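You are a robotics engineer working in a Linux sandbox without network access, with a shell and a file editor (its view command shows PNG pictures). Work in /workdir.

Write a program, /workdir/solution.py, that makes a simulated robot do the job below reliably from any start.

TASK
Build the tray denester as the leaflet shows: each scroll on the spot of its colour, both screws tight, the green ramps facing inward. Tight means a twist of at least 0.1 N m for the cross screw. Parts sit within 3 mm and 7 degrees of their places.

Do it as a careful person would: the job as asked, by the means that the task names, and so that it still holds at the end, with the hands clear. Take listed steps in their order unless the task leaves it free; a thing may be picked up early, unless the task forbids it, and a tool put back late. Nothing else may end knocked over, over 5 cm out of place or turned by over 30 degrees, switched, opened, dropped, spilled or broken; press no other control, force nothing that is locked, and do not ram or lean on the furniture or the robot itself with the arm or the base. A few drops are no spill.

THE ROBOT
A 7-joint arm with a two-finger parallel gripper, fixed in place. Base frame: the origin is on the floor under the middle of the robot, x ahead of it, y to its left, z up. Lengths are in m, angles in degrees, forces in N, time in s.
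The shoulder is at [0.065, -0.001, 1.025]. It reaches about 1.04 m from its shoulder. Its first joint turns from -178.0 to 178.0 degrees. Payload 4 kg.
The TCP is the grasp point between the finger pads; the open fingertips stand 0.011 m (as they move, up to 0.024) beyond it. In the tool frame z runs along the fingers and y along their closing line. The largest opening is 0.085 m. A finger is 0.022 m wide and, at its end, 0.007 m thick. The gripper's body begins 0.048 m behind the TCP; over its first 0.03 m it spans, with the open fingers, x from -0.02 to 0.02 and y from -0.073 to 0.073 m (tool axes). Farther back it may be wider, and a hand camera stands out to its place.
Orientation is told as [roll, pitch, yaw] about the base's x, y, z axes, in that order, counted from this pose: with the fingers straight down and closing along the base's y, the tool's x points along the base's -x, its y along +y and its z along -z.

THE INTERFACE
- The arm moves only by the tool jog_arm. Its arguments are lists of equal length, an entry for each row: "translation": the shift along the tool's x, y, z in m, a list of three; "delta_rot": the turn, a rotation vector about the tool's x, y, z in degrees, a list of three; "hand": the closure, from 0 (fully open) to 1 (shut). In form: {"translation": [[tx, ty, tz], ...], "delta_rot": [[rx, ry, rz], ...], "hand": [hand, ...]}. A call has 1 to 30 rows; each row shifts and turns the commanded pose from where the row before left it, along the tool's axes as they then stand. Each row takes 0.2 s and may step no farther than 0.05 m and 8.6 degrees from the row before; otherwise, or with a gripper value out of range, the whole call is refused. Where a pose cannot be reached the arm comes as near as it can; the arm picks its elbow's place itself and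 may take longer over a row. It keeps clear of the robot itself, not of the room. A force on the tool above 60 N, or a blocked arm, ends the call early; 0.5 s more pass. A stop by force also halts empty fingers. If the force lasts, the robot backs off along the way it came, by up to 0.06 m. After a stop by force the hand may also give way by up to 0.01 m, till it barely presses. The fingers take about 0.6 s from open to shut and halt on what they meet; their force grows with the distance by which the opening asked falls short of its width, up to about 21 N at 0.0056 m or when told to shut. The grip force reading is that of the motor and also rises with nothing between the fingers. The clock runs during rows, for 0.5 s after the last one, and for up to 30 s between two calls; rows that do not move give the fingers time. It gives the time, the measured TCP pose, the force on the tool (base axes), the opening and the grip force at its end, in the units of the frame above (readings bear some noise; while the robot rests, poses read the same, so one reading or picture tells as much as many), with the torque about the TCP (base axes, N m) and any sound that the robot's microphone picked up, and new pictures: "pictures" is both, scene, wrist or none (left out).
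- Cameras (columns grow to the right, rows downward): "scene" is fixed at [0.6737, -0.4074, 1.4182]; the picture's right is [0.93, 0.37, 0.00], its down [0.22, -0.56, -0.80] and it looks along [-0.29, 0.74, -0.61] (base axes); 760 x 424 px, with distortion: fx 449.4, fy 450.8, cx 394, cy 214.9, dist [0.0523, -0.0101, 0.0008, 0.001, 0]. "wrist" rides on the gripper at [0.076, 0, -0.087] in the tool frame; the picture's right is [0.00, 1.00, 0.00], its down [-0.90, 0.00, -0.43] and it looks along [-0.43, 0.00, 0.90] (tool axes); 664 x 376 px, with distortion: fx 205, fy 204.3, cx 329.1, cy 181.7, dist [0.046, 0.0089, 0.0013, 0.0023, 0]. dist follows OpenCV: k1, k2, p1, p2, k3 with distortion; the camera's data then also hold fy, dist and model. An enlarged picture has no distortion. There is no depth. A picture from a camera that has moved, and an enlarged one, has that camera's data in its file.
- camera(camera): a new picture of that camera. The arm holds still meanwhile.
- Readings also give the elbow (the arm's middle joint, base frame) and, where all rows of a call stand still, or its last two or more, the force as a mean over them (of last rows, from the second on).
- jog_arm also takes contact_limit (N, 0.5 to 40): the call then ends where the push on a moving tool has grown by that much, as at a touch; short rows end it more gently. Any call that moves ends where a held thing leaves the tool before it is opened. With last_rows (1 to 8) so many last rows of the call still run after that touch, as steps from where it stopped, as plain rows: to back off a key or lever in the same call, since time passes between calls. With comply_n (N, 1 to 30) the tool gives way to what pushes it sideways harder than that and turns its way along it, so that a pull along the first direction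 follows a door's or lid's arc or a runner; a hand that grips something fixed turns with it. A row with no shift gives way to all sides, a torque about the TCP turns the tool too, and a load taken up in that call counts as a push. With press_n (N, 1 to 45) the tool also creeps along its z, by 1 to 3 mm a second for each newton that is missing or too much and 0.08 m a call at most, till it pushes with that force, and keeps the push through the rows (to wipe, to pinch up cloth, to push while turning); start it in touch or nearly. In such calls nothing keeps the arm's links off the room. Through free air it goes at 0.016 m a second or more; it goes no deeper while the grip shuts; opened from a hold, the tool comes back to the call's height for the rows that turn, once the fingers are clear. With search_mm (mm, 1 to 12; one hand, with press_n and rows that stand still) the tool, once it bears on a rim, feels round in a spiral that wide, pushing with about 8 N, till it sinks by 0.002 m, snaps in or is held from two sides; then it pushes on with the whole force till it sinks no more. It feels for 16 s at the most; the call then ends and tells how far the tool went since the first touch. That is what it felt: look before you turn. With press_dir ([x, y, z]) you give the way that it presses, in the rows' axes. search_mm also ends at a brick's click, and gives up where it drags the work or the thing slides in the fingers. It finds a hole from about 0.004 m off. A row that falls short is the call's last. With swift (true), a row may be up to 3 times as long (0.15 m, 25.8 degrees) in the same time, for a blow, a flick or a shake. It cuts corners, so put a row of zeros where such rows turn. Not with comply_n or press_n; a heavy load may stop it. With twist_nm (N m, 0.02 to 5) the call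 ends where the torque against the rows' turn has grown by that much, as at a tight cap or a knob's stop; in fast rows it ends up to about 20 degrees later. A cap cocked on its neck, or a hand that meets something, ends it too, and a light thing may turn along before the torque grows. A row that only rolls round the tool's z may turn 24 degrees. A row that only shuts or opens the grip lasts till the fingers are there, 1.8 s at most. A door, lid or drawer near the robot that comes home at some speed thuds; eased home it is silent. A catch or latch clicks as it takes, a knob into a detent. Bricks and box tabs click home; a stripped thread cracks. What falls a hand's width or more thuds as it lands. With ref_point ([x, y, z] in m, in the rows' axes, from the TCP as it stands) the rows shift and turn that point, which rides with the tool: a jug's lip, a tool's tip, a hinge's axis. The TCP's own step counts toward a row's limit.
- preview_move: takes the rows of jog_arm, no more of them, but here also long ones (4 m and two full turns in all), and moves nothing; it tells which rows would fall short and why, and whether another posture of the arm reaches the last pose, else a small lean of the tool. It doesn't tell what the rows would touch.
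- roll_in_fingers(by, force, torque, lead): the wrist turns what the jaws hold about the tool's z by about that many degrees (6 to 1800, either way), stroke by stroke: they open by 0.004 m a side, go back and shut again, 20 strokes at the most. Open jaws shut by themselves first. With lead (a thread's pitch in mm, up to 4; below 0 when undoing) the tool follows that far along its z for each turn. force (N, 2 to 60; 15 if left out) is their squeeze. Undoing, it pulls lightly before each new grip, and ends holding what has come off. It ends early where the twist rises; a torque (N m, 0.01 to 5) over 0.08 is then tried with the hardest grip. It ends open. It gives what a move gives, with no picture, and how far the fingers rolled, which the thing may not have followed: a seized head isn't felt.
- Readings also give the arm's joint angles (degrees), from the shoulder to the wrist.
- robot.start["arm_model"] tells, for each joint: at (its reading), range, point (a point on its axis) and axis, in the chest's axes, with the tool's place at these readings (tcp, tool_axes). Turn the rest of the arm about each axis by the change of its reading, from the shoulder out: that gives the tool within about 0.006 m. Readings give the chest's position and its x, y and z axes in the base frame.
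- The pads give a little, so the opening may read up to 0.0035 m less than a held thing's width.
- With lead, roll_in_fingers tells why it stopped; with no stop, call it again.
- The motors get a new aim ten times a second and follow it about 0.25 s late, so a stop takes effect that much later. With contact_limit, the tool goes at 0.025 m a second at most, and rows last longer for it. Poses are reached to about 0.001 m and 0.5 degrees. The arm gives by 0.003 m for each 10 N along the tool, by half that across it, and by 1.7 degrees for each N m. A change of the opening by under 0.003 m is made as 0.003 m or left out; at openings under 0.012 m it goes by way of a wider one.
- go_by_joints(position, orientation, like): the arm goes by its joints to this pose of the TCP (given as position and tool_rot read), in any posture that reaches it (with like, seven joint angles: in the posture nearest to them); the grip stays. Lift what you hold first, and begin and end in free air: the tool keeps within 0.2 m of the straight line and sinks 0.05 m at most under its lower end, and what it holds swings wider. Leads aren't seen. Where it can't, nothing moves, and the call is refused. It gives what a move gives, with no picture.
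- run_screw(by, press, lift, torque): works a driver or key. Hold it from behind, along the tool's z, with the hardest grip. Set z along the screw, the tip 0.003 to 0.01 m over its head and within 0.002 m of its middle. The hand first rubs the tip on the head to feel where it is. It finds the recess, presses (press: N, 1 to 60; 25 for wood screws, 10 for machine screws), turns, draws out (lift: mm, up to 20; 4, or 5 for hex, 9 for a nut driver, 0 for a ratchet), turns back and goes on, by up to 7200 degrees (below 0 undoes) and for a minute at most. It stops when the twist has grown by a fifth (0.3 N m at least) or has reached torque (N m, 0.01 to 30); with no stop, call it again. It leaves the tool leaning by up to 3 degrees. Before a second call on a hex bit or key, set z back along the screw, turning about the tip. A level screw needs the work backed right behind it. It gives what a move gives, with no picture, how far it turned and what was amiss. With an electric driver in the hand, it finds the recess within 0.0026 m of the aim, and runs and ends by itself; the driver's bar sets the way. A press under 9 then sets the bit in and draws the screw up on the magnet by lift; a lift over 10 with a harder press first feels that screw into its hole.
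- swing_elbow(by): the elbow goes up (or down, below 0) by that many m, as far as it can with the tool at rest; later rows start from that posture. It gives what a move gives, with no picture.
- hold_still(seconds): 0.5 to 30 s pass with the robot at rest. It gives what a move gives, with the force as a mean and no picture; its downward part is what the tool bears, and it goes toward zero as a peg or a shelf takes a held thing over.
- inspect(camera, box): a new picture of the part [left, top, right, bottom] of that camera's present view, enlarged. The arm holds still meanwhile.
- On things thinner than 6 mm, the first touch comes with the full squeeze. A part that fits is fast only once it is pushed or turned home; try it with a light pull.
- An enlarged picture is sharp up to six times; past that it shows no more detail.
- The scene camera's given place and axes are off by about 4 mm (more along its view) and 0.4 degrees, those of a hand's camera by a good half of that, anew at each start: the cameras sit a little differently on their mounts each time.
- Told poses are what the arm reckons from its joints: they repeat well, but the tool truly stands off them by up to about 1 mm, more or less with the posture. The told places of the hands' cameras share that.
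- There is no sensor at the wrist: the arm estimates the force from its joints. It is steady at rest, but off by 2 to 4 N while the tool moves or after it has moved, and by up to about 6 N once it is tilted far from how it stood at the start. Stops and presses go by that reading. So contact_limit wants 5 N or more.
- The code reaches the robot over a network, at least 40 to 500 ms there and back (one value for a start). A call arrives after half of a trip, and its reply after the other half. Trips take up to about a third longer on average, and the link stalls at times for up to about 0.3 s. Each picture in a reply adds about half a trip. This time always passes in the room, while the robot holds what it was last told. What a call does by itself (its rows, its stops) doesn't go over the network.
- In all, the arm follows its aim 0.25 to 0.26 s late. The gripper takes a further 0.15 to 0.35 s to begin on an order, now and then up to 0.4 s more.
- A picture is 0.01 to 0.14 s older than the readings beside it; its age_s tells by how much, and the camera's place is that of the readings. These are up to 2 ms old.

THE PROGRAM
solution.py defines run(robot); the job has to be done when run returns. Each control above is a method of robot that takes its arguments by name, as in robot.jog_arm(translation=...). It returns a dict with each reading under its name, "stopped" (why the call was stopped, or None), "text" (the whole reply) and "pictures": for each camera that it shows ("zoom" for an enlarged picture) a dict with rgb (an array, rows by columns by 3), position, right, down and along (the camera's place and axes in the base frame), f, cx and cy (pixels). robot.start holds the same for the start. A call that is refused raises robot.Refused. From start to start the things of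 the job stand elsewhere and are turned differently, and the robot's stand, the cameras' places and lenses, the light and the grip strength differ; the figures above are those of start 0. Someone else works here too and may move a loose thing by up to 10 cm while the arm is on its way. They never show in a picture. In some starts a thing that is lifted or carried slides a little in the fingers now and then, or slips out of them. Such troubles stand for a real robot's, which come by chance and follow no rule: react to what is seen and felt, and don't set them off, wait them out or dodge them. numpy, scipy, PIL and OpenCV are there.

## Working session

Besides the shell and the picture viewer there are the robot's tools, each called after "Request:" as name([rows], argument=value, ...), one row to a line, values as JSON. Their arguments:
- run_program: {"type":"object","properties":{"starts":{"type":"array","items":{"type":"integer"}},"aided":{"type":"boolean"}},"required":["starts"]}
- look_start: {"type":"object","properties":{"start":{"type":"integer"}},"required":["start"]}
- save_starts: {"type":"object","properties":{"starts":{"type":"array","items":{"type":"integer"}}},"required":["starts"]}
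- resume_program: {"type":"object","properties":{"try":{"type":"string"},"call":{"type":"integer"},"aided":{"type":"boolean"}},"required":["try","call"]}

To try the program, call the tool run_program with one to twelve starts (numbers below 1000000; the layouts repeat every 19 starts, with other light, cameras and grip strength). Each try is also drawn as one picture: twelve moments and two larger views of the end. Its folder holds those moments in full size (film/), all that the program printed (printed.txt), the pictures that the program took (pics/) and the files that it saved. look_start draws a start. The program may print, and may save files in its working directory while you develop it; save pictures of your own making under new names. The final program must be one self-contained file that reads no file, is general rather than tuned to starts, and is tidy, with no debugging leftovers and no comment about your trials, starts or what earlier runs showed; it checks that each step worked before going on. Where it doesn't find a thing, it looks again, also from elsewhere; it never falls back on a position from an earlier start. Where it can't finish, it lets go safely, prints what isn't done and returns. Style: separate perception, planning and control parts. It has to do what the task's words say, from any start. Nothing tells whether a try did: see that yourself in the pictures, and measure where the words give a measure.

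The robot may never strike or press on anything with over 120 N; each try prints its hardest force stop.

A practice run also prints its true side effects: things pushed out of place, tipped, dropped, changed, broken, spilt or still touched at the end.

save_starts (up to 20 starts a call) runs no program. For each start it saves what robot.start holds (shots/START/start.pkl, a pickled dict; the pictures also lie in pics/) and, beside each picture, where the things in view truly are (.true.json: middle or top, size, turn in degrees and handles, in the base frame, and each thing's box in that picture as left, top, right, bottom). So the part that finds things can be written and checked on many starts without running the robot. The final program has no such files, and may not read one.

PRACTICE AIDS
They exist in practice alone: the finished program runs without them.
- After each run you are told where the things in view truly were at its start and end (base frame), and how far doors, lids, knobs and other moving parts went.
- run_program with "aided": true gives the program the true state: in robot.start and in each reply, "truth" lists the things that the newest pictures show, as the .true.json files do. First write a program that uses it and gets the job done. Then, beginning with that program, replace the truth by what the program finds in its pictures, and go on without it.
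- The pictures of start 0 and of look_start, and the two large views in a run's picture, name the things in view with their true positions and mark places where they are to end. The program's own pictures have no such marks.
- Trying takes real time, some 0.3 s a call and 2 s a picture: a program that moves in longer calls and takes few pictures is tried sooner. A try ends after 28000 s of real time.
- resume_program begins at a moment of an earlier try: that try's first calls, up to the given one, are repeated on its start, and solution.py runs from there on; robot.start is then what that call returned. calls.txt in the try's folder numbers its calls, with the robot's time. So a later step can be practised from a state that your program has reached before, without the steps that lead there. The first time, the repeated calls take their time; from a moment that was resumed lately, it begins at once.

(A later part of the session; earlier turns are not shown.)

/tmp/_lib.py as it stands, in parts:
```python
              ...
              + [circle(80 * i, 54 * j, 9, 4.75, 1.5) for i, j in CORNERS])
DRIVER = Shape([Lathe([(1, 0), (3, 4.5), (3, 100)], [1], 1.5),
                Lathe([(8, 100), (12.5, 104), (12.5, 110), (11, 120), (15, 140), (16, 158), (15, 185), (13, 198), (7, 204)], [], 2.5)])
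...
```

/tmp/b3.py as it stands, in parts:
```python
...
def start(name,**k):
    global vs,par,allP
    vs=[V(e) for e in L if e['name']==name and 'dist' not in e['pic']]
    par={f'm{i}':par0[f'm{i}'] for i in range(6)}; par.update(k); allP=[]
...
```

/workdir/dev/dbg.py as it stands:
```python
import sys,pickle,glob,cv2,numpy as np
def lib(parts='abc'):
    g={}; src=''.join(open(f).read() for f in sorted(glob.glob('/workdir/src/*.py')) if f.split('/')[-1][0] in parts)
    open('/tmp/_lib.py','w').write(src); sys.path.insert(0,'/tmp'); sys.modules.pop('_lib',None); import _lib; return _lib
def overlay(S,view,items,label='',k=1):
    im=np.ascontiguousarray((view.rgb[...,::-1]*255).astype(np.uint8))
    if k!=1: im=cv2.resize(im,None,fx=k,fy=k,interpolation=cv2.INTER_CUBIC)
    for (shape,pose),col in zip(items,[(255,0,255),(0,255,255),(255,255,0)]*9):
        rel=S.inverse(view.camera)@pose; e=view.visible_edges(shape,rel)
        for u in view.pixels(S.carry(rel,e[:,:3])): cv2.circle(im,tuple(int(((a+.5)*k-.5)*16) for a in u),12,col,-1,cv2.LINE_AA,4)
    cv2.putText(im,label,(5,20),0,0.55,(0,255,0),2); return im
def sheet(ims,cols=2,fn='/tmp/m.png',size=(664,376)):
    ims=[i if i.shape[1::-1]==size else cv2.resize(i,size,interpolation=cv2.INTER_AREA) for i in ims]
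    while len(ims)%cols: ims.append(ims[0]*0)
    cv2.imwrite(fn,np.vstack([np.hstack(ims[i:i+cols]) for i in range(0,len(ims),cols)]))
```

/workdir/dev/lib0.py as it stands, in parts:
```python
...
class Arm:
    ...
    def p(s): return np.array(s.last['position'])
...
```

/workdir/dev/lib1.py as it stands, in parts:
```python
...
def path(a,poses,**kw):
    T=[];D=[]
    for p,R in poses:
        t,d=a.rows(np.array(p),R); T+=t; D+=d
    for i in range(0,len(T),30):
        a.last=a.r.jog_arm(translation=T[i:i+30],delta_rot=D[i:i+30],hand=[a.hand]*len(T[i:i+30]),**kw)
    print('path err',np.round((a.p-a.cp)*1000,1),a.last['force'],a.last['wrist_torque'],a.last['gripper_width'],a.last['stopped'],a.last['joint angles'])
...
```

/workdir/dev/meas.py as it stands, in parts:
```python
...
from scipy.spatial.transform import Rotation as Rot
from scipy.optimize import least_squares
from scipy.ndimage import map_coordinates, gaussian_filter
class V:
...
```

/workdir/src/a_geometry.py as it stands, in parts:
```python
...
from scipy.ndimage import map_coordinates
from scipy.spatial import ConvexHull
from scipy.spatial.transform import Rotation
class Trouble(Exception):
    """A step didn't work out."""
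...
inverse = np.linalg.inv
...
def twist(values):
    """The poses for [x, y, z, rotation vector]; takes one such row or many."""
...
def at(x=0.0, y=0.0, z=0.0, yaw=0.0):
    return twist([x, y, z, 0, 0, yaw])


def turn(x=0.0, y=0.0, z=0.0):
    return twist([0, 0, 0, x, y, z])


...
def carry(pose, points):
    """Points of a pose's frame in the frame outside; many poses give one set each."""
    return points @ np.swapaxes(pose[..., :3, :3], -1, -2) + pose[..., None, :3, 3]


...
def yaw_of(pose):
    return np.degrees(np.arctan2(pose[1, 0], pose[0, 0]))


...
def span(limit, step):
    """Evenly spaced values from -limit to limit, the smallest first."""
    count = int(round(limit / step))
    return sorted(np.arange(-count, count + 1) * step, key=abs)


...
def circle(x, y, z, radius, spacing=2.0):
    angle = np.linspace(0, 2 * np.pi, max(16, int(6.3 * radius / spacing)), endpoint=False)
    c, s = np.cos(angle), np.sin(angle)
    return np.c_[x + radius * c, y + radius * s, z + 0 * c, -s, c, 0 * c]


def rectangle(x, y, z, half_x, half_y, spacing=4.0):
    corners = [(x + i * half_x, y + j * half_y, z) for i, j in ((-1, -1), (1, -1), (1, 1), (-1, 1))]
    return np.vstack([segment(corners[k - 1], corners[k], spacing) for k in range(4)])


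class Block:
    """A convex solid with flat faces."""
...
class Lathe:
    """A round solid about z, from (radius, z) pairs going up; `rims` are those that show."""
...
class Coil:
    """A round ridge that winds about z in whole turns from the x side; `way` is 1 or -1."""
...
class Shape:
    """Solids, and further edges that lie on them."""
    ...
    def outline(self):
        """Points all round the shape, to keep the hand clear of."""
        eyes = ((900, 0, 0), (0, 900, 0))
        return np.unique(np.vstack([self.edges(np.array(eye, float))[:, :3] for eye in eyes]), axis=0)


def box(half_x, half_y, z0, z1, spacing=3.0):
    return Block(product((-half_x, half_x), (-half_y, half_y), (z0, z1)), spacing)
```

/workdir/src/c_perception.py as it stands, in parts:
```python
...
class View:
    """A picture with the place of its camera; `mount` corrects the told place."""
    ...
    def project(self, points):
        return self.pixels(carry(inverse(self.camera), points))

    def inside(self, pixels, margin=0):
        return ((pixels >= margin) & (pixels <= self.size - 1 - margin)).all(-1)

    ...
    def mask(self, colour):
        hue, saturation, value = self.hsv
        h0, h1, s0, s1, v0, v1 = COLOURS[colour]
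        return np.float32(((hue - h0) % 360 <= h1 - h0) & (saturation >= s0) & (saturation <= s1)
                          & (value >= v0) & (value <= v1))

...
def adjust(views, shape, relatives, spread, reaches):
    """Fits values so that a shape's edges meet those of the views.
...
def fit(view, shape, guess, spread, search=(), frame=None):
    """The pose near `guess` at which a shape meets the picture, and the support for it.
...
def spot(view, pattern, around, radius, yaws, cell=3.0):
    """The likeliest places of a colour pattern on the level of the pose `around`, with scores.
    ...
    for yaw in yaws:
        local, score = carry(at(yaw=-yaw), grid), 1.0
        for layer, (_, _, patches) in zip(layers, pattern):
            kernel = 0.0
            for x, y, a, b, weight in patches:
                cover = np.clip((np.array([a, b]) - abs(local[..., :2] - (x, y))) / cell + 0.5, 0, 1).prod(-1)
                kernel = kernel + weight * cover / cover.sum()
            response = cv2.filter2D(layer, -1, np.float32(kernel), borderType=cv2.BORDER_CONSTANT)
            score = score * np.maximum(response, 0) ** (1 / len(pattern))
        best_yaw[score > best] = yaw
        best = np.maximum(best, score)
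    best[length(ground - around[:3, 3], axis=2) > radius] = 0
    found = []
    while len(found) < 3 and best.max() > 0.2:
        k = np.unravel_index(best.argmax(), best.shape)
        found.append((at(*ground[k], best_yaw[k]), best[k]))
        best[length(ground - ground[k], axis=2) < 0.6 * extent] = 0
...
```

View /tmp/m.png

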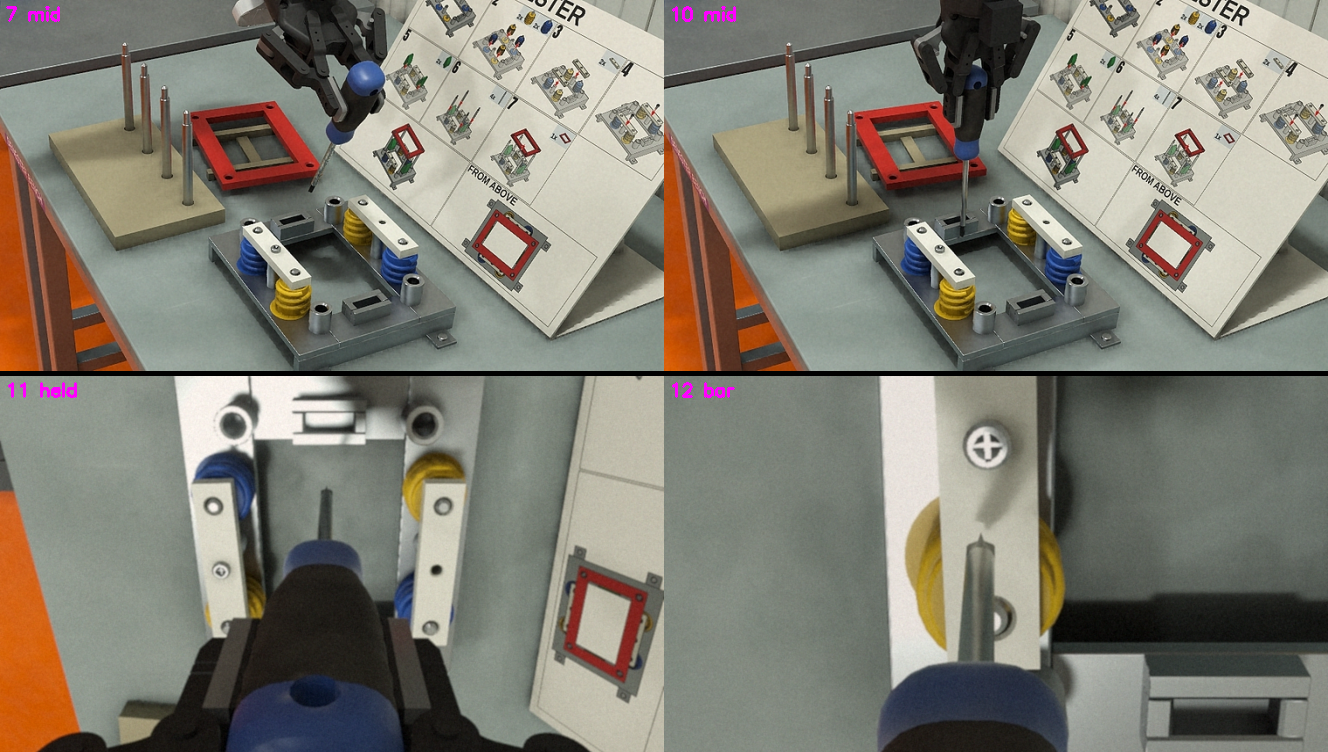

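```bash
cd /workdir; cat > src/b_kit.py <<'E'
# ======================================================================================
# The kit and the hand: shapes, places and grips
# ======================================================================================

CORNERS = list(product((-1, 1), (-1, 1)))
DOWN = turn(y=180)
BENCH_HEIGHT = 740.0
FINGERTIP = 24.0

# The base's frame lies in the middle of its plate's top, x along the bench, y away from the robot.
PLATE_HEIGHT = 30.0
POST = np.array([0.0, -64.0, 35.0])
BAR_TOP = 45.0
SLOT_WALL = 67.5
BASE = Shape(marks=[circle(40 * i, 67.3 * j, 0.1, 19.4, 3) for i, j in CORNERS]
             + [circle(80.2 * i, 54.1 * j, 24.6, 10.8) for i, j in CORNERS]
             + [rectangle(40 * i, 64 * j, 11.5, 4.75, 4.75, 3) for i, j in CORNERS]
             + [circle(0, 64 * j, POST[2], 7.5) for j in (-1, 1)]
             + [rectangle(80 * i, 0, 15, 5.5, 14.3, 3) for i in (-1, 1)]
             + [rectangle(0, 0, 0, 67.3, 47, 6)])
BASE_PATTERN = [("blue" if i == j else "yellow", PLATE_HEIGHT, [(40 * i, 67 * j, 16, 16, 1)]) for i, j in CORNERS]

# Every other frame lies in the middle of the thing's underside; the driver's lies at its tip.
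BOARD = Shape([box(130, 70, 0, 20, 6)])
BOARD_PATTERN = [("tan", 20, [(0, 0, 130, 70, 1), (-145, 0, 10, 70, -0.25), (145, 0, 10, 70, -0.25),
                              (0, -85, 130, 10, -0.25), (0, 85, 130, 10, -0.25)])]
BAR = Shape([box(53.2, 11.1, 0, 9.9)],
            [circle(x, 0, 9, r, 1.2) for x, r in ((-40, 4.5), (0, 3.25), (40, 4.5))])
SCREW = Shape([Lathe([(5.35, 16), (5.35, 18.5), (4.3, 19.8)], [1, 2], 0.8)])
GUIDE = Shape([Block([(x, y, z) for y in (-19.9, 19.9)
                      for x, z in ((11.9, 14.3), (11.9, 65.8), (3, 65.8), (-11.9, 33.3), (-11.9, 14.3))], 2)])
ROD = Shape([Lathe([(6, 0), (6, 124)], [0, 1], 2.5),
             Lathe([(4, 124), (4, 138.1), (1.55, 140.6)], [1, 2], 1.0)])
FRAME = Shape(marks=[rectangle(0, 0, 9.5, 94, 66), rectangle(0, 0, 9.5, 71.2, 41.5)]
              + [circle(80 * i, 54 * j, 8, 4.3, 1.5) for i, j in CORNERS])
FRAME_PATTERN = [("red", 21, [(0, 54 * k, 94, 11, 0.25), (82 * k, 0, 11, 42, 0.25), (0, 0, 60, 30, -0.25)][:3]
                  + [(0, -54 * k, 94, 11, 0.25), (-82 * k, 0, 11, 42, 0.25)]) for k in (1,)]
DRIVER = Shape([Lathe([(0.5, 0), (3, 4.5), (3, 102.4)], [1], 1.5),
                Lathe([(5, 102.4), (10.5, 103), (12.9, 107), (13, 112), (11.9, 120), (12.3, 127), (15.2, 143),
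                       (15.7, 152), (15.9, 194), (15, 199), (10, 202.7)], [-1], 2.5)],
               [circle(0, 0, 15.3, 3, 1), circle(0, 0, 126.8, 12.3), circle(0, 0, 187.7, 15.9)])
DRIVER_PATTERN = [("blue", 18, [(43, 0, 10, 9, 1)]), ("dark", 18, [(0, 0, 26, 11, 1), (0, 30, 26, 6, -0.3), (0, -30, 26, 6, -0.3)]),
                  ("blue", 18, [(-38, 0, 6, 10, 1)])]
DRIVER_GRIP = 156.0
DRIVER_WIDTH = 31.7
DRIVER_LYING = at(DRIVER_GRIP, 0, 6.6) @ turn(y=-86.5)


def scroll_shape(way):
    return Shape([Lathe([(15.5, 0), (15.5, 32.5), (14.1, 34)], [0, 1]),
                  Lathe([(4, 34), (4, 46), (2.5, 47.6)], [1, 2], 1.0),
                  Coil(17.2, 1.25, 3.4, 8.85, 3, way)])


def finger_gap(points, opening):
    """How far points in the tool's frame are from the fingers and the gripper; inside is below 0."""
    x, y, z = abs(points[..., 0]), abs(points[..., 1]), points[..., 2]
    knuckle, half = 61 + opening / 7, opening / 2
    outer = np.interp(z, [-60, -48, -15, 14, 23], [knuckle, knuckle, half + 27, half + 13, half + 7])
    inner = np.where(z > -48, half, -99)
    return np.max([x - np.interp(z, [-48, -15, -14], [20, 18, 11]), y - outer, inner - y, z - 23, -78 - z], axis=0)


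def hand_gap(points, opening):
    """The same for the whole hand, with its body and its camera."""
    x, y, z = np.moveaxis(points, -1, 0)
    body = np.maximum(np.hypot(x, y) - 46, z + 70)
    camera = np.max([abs(x - 15) - 80, abs(y) - 32, z + 72], axis=0)
    return np.min([finger_gap(points, opening), body, camera], axis=0)


def grips(point, pad, spins, pitches=(0,), cost=0.0):
    """Poses of the hand, with their costs, that have `point` between the pads, `pad` beyond the TCP."""
    return [(at(*point, spin) @ DOWN @ turn(y=pitch) @ at(z=-pad - 0.1 * abs(pitch)), cost + 0.5 * abs(pitch))
            for spin, pitch in product(spins, pitches)]


@dataclass
class Kind:
    """What all parts of one sort share."""
    name: str
    shape: Shape
    colour: str      # "" for bare metal or white
    width: float     # between the pads
    depth: float     # how far it goes into its seat
    spins: tuple     # turns about z with which it fits its seat
    play: tuple      # how far it may sit from its place in its holder
    grips: list


ROUND = tuple(range(0, 360, 45))
SCROLLS = {colour: Kind(f"{colour} scroll", scroll_shape(way), colour, 35.3, 12, (0,), (3, 3, 0.5, 0.2, 0.2, 0.3),
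                        grips((0, 0, 20), 12.5, (35, 145), span(10, 10)))
           for colour, way in (("blue", -1), ("yellow", 1))}
BARS = Kind("bearing bar", BAR, "", 22, 13, (0, 180), (3, 3, 0.5, 0.2, 0.2, 3),
            grips((0, 0, 5), 16, (0, 180), span(10, 10)))
SCREWS = Kind("cross screw", SCREW, "", 10.4, 11, ROUND, (3, 3, 0.3, 0.01, 0.01, 0.01),
              grips((0, 0, 18), 22.5, ROUND))
GUIDES = Kind("end guide", GUIDE, "green", 40, 13, (0,), (3, 3, 0.5, 0.5, 0.5, 3),
              grips((5, 0, 45), 13, (0,), span(24, 6)) + grips((5, 0, 45), 13, (180,), span(24, 6), 3))
RODS = Kind("guide rod", ROD, "", 11.9, 25, ROUND, (3, 3, 0.5, 1, 1, 0.01),
            grips((0, 0, 107), 12, (90, 270), span(24, 6)))
FRAMES = Kind("top frame", FRAME, "red", 23.5, 17, (0, 180), (3, 3, 0.7, 0.2, 0.2, 3),
              [grip for side in (-1, 1) for grip in grips((0, 54 * side, 5), 13, (0, 180), span(24, 6))
               + grips((82.6 * side, 0, 5), 13, (90, 270), span(30, 6), 6)])


@dataclass(eq=False)
class Thing:
    """Something that lies loose on the bench. `pose` is its spot there and `lie` how it lies on it."""
    name: str
    shape: Shape
    pattern: list
    lie: np.ndarray = field(default_factory=at)
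    ways: tuple = (0,)
    pose: np.ndarray = None


@dataclass(eq=False)
class Part:
    """`rest` is its pose on its holder's spot and `seat` its pose on the base."""
    kind: Kind
    holder: Thing
    rest: np.ndarray
    seat: np.ndarray
    taken: bool = False
    placed: bool = False


def parts_list():
    """The parts in the leaflet's order."""
    left = Thing("board with the scrolls and rods", BOARD, BOARD_PATTERN)
    right = Thing("board with the bars, screws and guides", BOARD, BOARD_PATTERN)
    frame = Thing("top frame", FRAME, FRAME_PATTERN, at(z=12))
    far_first = ((1, 1), (-1, 1), (1, -1), (-1, -1))
    row = (99, 33, -33, -99)
    return ([Part(SCROLLS["blue" if i == j else "yellow"], left, at(x, -35, 20), at(40 * i, 64 * j))
             for x, (i, j) in zip(row, far_first)]
            + [Part(BARS, right, at(-69 * j, -35, 27), at(0, 64 * j, POST[2])) for j in (1, -1)]
            + [Part(SCREWS, right, at(x, 35, 21), at(0, 64 * j, 34)) for x, j in ((-100, 1), (-45, -1))]
            + [Part(GUIDES, right, at(x, 35, 22), at(yaw=yaw) @ at(80, 0, 2)) for x, yaw in ((25, 180), (95, 0))]
            + [Part(RODS, left, at(x, 35, 3), at(80 * i, 54 * j)) for x, (i, j) in zip(row, far_first)]
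            + [Part(FRAMES, frame, frame.lie, at(z=124))])


E
python - <<'E'
s=open('/workdir/src/b_kit.py').read()
a=s.index('FRAME_PATTERN'); b=s.index('DRIVER = ')
s=s[:a]+'''FRAME_PATTERN = [("red", 21, [(0, -54, 94, 11, 0.25), (0, 54, 94, 11, 0.25), (-82, 0, 11, 42, 0.25),
                              (82, 0, 11, 42, 0.25), (0, 0, 60, 30, -1)])]
'''+s[b:]
open('/workdir/src/b_kit.py','w').write(s)
s=open('/workdir/src/c_perception.py').read()
s=s.replace("score = score * np.maximum(response, 0) ** (1 / len(pattern))","score = score * np.maximum(response, 0.02) ** (1 / len(pattern))")
s=s.rstrip('\n')+'''


def sight(view, thing, pattern, around, radius):
    """The spot at which a loose thing shows in a picture of the hand's camera, or None."""
    yaws = range(0, 360, 4) if thing.pose is None else yaw_of(thing.pose) + np.array(span(72, 4))
    search = span(12, 2), span(12, 2), [0], [0], [0], span(6, 1.5)
    best, needed = None, 0.55
    for (level, _), way in product(spot(view, pattern, around, radius, yaws), thing.ways):
        level = level @ at(yaw=way)
        pose, support = fit(view, thing.shape, level @ thing.lie, (6, 6, 1, 0.01, 0.01, 4), search, level)
        if support > needed and view.inside(view.project(carry(pose, thing.shape.outline))).mean() > 0.6:
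            best, needed = pose @ inverse(thing.lie), support
    return best


def has_colour(view, kind, pose):
    """Whether a part that is thought to be at `pose` shows in its own colour there."""
    if not kind.colour:
        return True
    pixels = view.project(carry(pose, kind.shape.outline))
    pixels = np.int32(pixels[view.inside(pixels)])
    wide = cv2.dilate(view.mask(kind.colour), np.ones((7, 7)))
    return len(pixels) > 0 and wide[pixels[:, 1], pixels[:, 0]].mean() > 0.4


def calibrate(views, guess):
    """The base's pose and the correction of the camera's mount, from views of the bare base."""
    search = span(9, 1.5), span(9, 1.5), span(9, 3), [0], [0], span(4, 1)
    probe = BASE.outline[::25]
    fits = [fit(view, BASE, guess, (5, 5, 5, 0.5, 0.5, 3), search) for view in views]
    if min(support for _, support in fits) < 0.45:
        raise Trouble("the base doesn't show clearly")
    spread = np.array([4, 4, 5, 0.4, 0.4, 0.4, 20, 20, 20, 0.01, 0.01, 10])

    def misfit(values):
        mount, base = twist(values[:6]), guess @ twist(values[6:])
        return np.r_[np.ravel([carry(view.told @ mount @ inverse(view.camera) @ pose, probe) - carry(base, probe)
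                               for view, (pose, _) in zip(views, fits)]), values / spread]

    values = least_squares(misfit, np.zeros(12)).x
    return refine(views, guess @ twist(values[6:]), twist(values[:6]), 5.0)


def refine(views, base, mount, height_play):
    """The same, from values that are nearly right; the base's height moves by about `height_play`."""
    values = adjust(views, BASE,
                    lambda v: [inverse(view.told @ mount @ twist(v[:6])) @ base @ twist(v[6:]) for view in views],
                    (2, 2, 5, 0.3, 0.3, 0.3, 2, 2, height_play, 0.001, 0.001, 1), (1.5, 1.0, 0.7, 0.6))
    return base @ twist(values[6:]), mount @ twist(values[:6])


class Eyes:
    """Takes the pictures."""

    def __init__(self, arm):
        self.arm, self.mount = arm, np.eye(4)
        self.wide = View(arm.reading["pictures"]["wrist"])
        self.on_hand = inverse(arm.pose) @ self.wide.told

    def scene(self):
        return View(self.arm.picture("scene"))

    def wrist(self, shape=None, pose=None, margin=8):
        """A view from the hand, enlarged to show a shape at a pose if these are given."""
        frame = None
        if shape is not None:
            points = carry(inverse(self.arm.pose @ self.on_hand @ self.mount) @ pose, shape.outline)
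            size = self.wide.size
            pixels = np.clip(self.wide.pixels(points), 0, size)
            needed = np.ptp(pixels, axis=0) + 2 * margin * self.wide.focal / max(points[:, 2].mean(), 50)
            half = size / 2 * max((needed / size).max(), 1 / 6)
            if half[0] < 0.45 * size[0]:
                middle = np.clip((pixels.min(0) + pixels.max(0)) / 2, half, size - half)
                frame = np.r_[middle - half, middle + half].tolist()
        return View(self.arm.picture("wrist", frame), self.mount, self.arm.pose, self.arm.opening)


'''
open('/workdir/src/c_perception.py','w').write(s)
s=open('/workdir/src/a_geometry.py').read()
s=s.replace("from scipy.spatial import ConvexHull","from scipy.optimize import least_squares\nfrom scipy.spatial import ConvexHull")
s=s.rstrip('\n')+'\n\n\n'
open('/workdir/src/a_geometry.py','w').write(s)
E
cat > /tmp/t2.py <<'E'
import sys,json,time; sys.path.insert(0,'/workdir/dev')
from dbg import *
S=lib(); from _lib import *
def pat(th,parts): return th.pattern+[(p.kind.colour,p.rest[2,3]+25,[(*p.rest[:2,3],12,12,1)]) for p in parts if p.holder is th and p.kind.colour and th.shape is BOARD]
for s in range(19):
    d=pickle.load(open(f'/workdir/shots/{s}/start.pkl','rb')); v=View(d['pictures']['scene']); t=time.time()
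    T=json.load(open(f'/workdir/shots/{s}/pics/000_scene.true.json'))['things']
    f=lambda r:' '.join('(%d %d %d|%.2f)'%(*p[:2,3],yaw_of(p),sc) for p,sc in r[:2])
    r=spot(v,BASE_PATTERN,at(60,0,740),900,range(0,180,4),5); out=[f(r)]; b=r[0][0]@at(); b[2,3]=740
    parts=parts_list()
    for th in (parts[0].holder,parts[4].holder,parts[-1].holder,Thing('d',DRIVER,DRIVER_PATTERN)):
        r=spot(v,pat(th,parts),b,560,range(0,360,6),4)
        tr=[x for x in T if x['name']==('parts board' if th.shape is BOARD else 'top frame')]
        e=min(np.hypot(*(np.array(x['centre'][:2])*1000-r[0][0][:2,3])) for x in tr) if r and tr and th.shape is not DRIVER else -1
        out.append(('e%d '%e if e>=0 else '')+' '.join('(%d %d %d|%.2f)'%(*(inverse(b)@p)[:2,3],yaw_of(inverse(b)@p),sc) for p,sc in r[:2]))
    print(s,' ; '.join(out),'%.1fs'%(time.time()-t))
E
python /tmp/t2.py
```

```text
0 (495 420 136|0.69) ; e30 (282 116 -178|0.89) ; e604 (-294 126 175|0.88) (-422 80 -10|0.43) ; e23 (287 -55 -10|0.98) (248 -182 -100|0.34) ; (-328 -39 139|0.90) (62 10 97|0.25) 4.7s
1 (660 60 88|0.63) ; e3 (343 144 -172|0.87) ; e693 (-351 87 -178|0.77) (-464 19 1|0.35) ; e4 (311 -85 -15|0.95) (255 -211 74|0.32) ; (-66 -30 116|0.22) 4.7s
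2 (465 400 136|0.75) ; e12 (336 129 -178|0.92) ; e631 (-283 143 175|0.78) (-403 77 1|0.35) ; e8 (256 -63 -4|0.99) (208 -193 -100|0.33) ; (-340 -61 146|0.76) 4.8s
3 (425 285 136|0.73) ; (276 116 169|0.93) ; (-292 118 169|0.82) (-420 78 -10|0.33) ; e16 (306 -93 25|0.97) (249 23 -64|0.33) ; (-280 -20 -178|0.89) (53 13 110|0.26) 4.8s
4 (420 360 136|0.72) ; e18 (295 96 175|0.91) ; e610 (-297 112 169|0.87) (-431 83 -16|0.34) ; e10 (247 -66 1|0.98) (89 -69 1|0.33) ; (-304 -99 169|0.81) (62 15 103|0.24) 4.8s
5 (485 285 136|0.72) ; e17 (333 121 175|0.89) ; e654 (-311 121 169|0.82) (-448 84 -16|0.43) ; e10 (245 -52 1|1.00) (222 80 -88|0.33) ; (-309 -42 169|0.83) (65 7 97|0.24) 4.7s
6 (425 425 136|0.73) ; e19 (287 127 -178|0.90) ; e588 (-281 106 175|0.86) (-409 60 -10|0.37) ; e17 (310 -61 25|0.95) (350 -189 -64|0.33) ; (-261 -85 164|0.97) (62 4 103|0.25) 4.7s
7 (460 335 136|0.44) ; e14 (264 105 -178|0.89) ; e625 (-349 96 175|0.85) (-477 56 -10|0.40) ; e9 (306 -98 14|0.99) (150 -144 14|0.33) ; (-297 -37 164|0.95) (57 27 92|0.23) 4.5s
8 (555 365 132|0.44) ; e611 (266 206 5|0.62) ; e17 (-316 96 -174|0.78) (-487 2 5|0.27) ; e6 (319 -39 12|0.97) (478 -6 12|0.31) ; (-57 -28 101|0.26) (-371 -95 23|0.25) 4.6s
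9 (450 320 136|0.73) ; e23 (273 114 169|0.92) ; e615 (-325 135 -178|0.84) (-451 75 -10|0.37) ; e14 (291 -146 -34|0.97) (425 -233 -34|0.32) ; (-324 -107 157|0.79) (59 1 103|0.24) 4.6s
10 (460 325 136|0.71) ; (330 130 -178|0.90) ; (-348 107 175|0.60) (-474 47 -4|0.24) ; e8 (307 -70 -22|0.66) (158 -8 -22|0.33) ; (-349 -70 157|0.81) (209 157 1|0.23) 4.5s
11 (525 410 136|0.75) ; e2 (307 119 169|0.90) ; e628 (-323 110 175|0.88) (-451 58 -10|0.38) ; e16 (253 -199 32|0.99) (173 -87 -58|0.33) ; (-362 -10 175|0.85) (65 18 97|0.24) 4.6s
12 (420 445 136|0.70) ; e2 (301 107 175|0.90) ; e643 (-343 102 -178|0.81) (-463 36 -4|0.36) ; e7 (260 -120 -4|0.99) (252 15 -94|0.33) ; (-300 -51 175|0.83) (62 21 97|0.24) 4.6s
13 (490 370 136|0.66) ; e8 (301 102 -178|0.92) ; e585 (-291 135 175|0.84) (-390 162 -142|0.48) ; e3 (264 -106 1|0.98) (287 -239 -88|0.33) ; (-331 -8 -4|0.51) (-59 -30 103|0.25) 4.8s
14 (435 415 136|0.67) ; (301 119 -178|0.91) ; (-328 138 175|0.88) (-456 87 -10|0.39) ; e37 (290 -75 7|0.93) (249 52 -82|0.33) ; (-313 13 -178|0.93) (62 4 97|0.25) 4.7s
15 (500 435 136|0.75) ; e17 (335 107 -172|0.90) ; e650 (-298 101 169|0.70) (-429 52 -10|0.27) ; e14 (289 -87 1|0.97) (131 -89 1|0.33) ; (-311 -34 1|0.85) (62 15 97|0.23) 4.8s
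16 (455 465 136|0.48) ; e620 (301 102 -178|0.71) ; e5 (-317 121 175|0.75) (-445 75 -10|0.35) ; e8 (289 -121 14|0.97) (303 -257 -76|0.31) ; (-62 -21 97|0.25) 4.7s
17 (485 365 136|0.71) ; e9 (327 104 -178|0.92) ; e655 (-322 132 175|0.86) (-448 84 -10|0.34) ; e8 (277 -149 32|0.98) (203 -37 -64|0.33) ; (-390 6 -4|0.74) (65 18 97|0.23) 4.5s
18 (485 435 136|0.68) ; e10 (313 113 169|0.89) ; e647 (-328 116 -172|0.82) (-440 35 1|0.35) ; e7 (312 -98 -10|0.97) (154 -67 -10|0.32) ; (-355 -81 -178|0.96) (62 15 110|0.26) 4.5s
```

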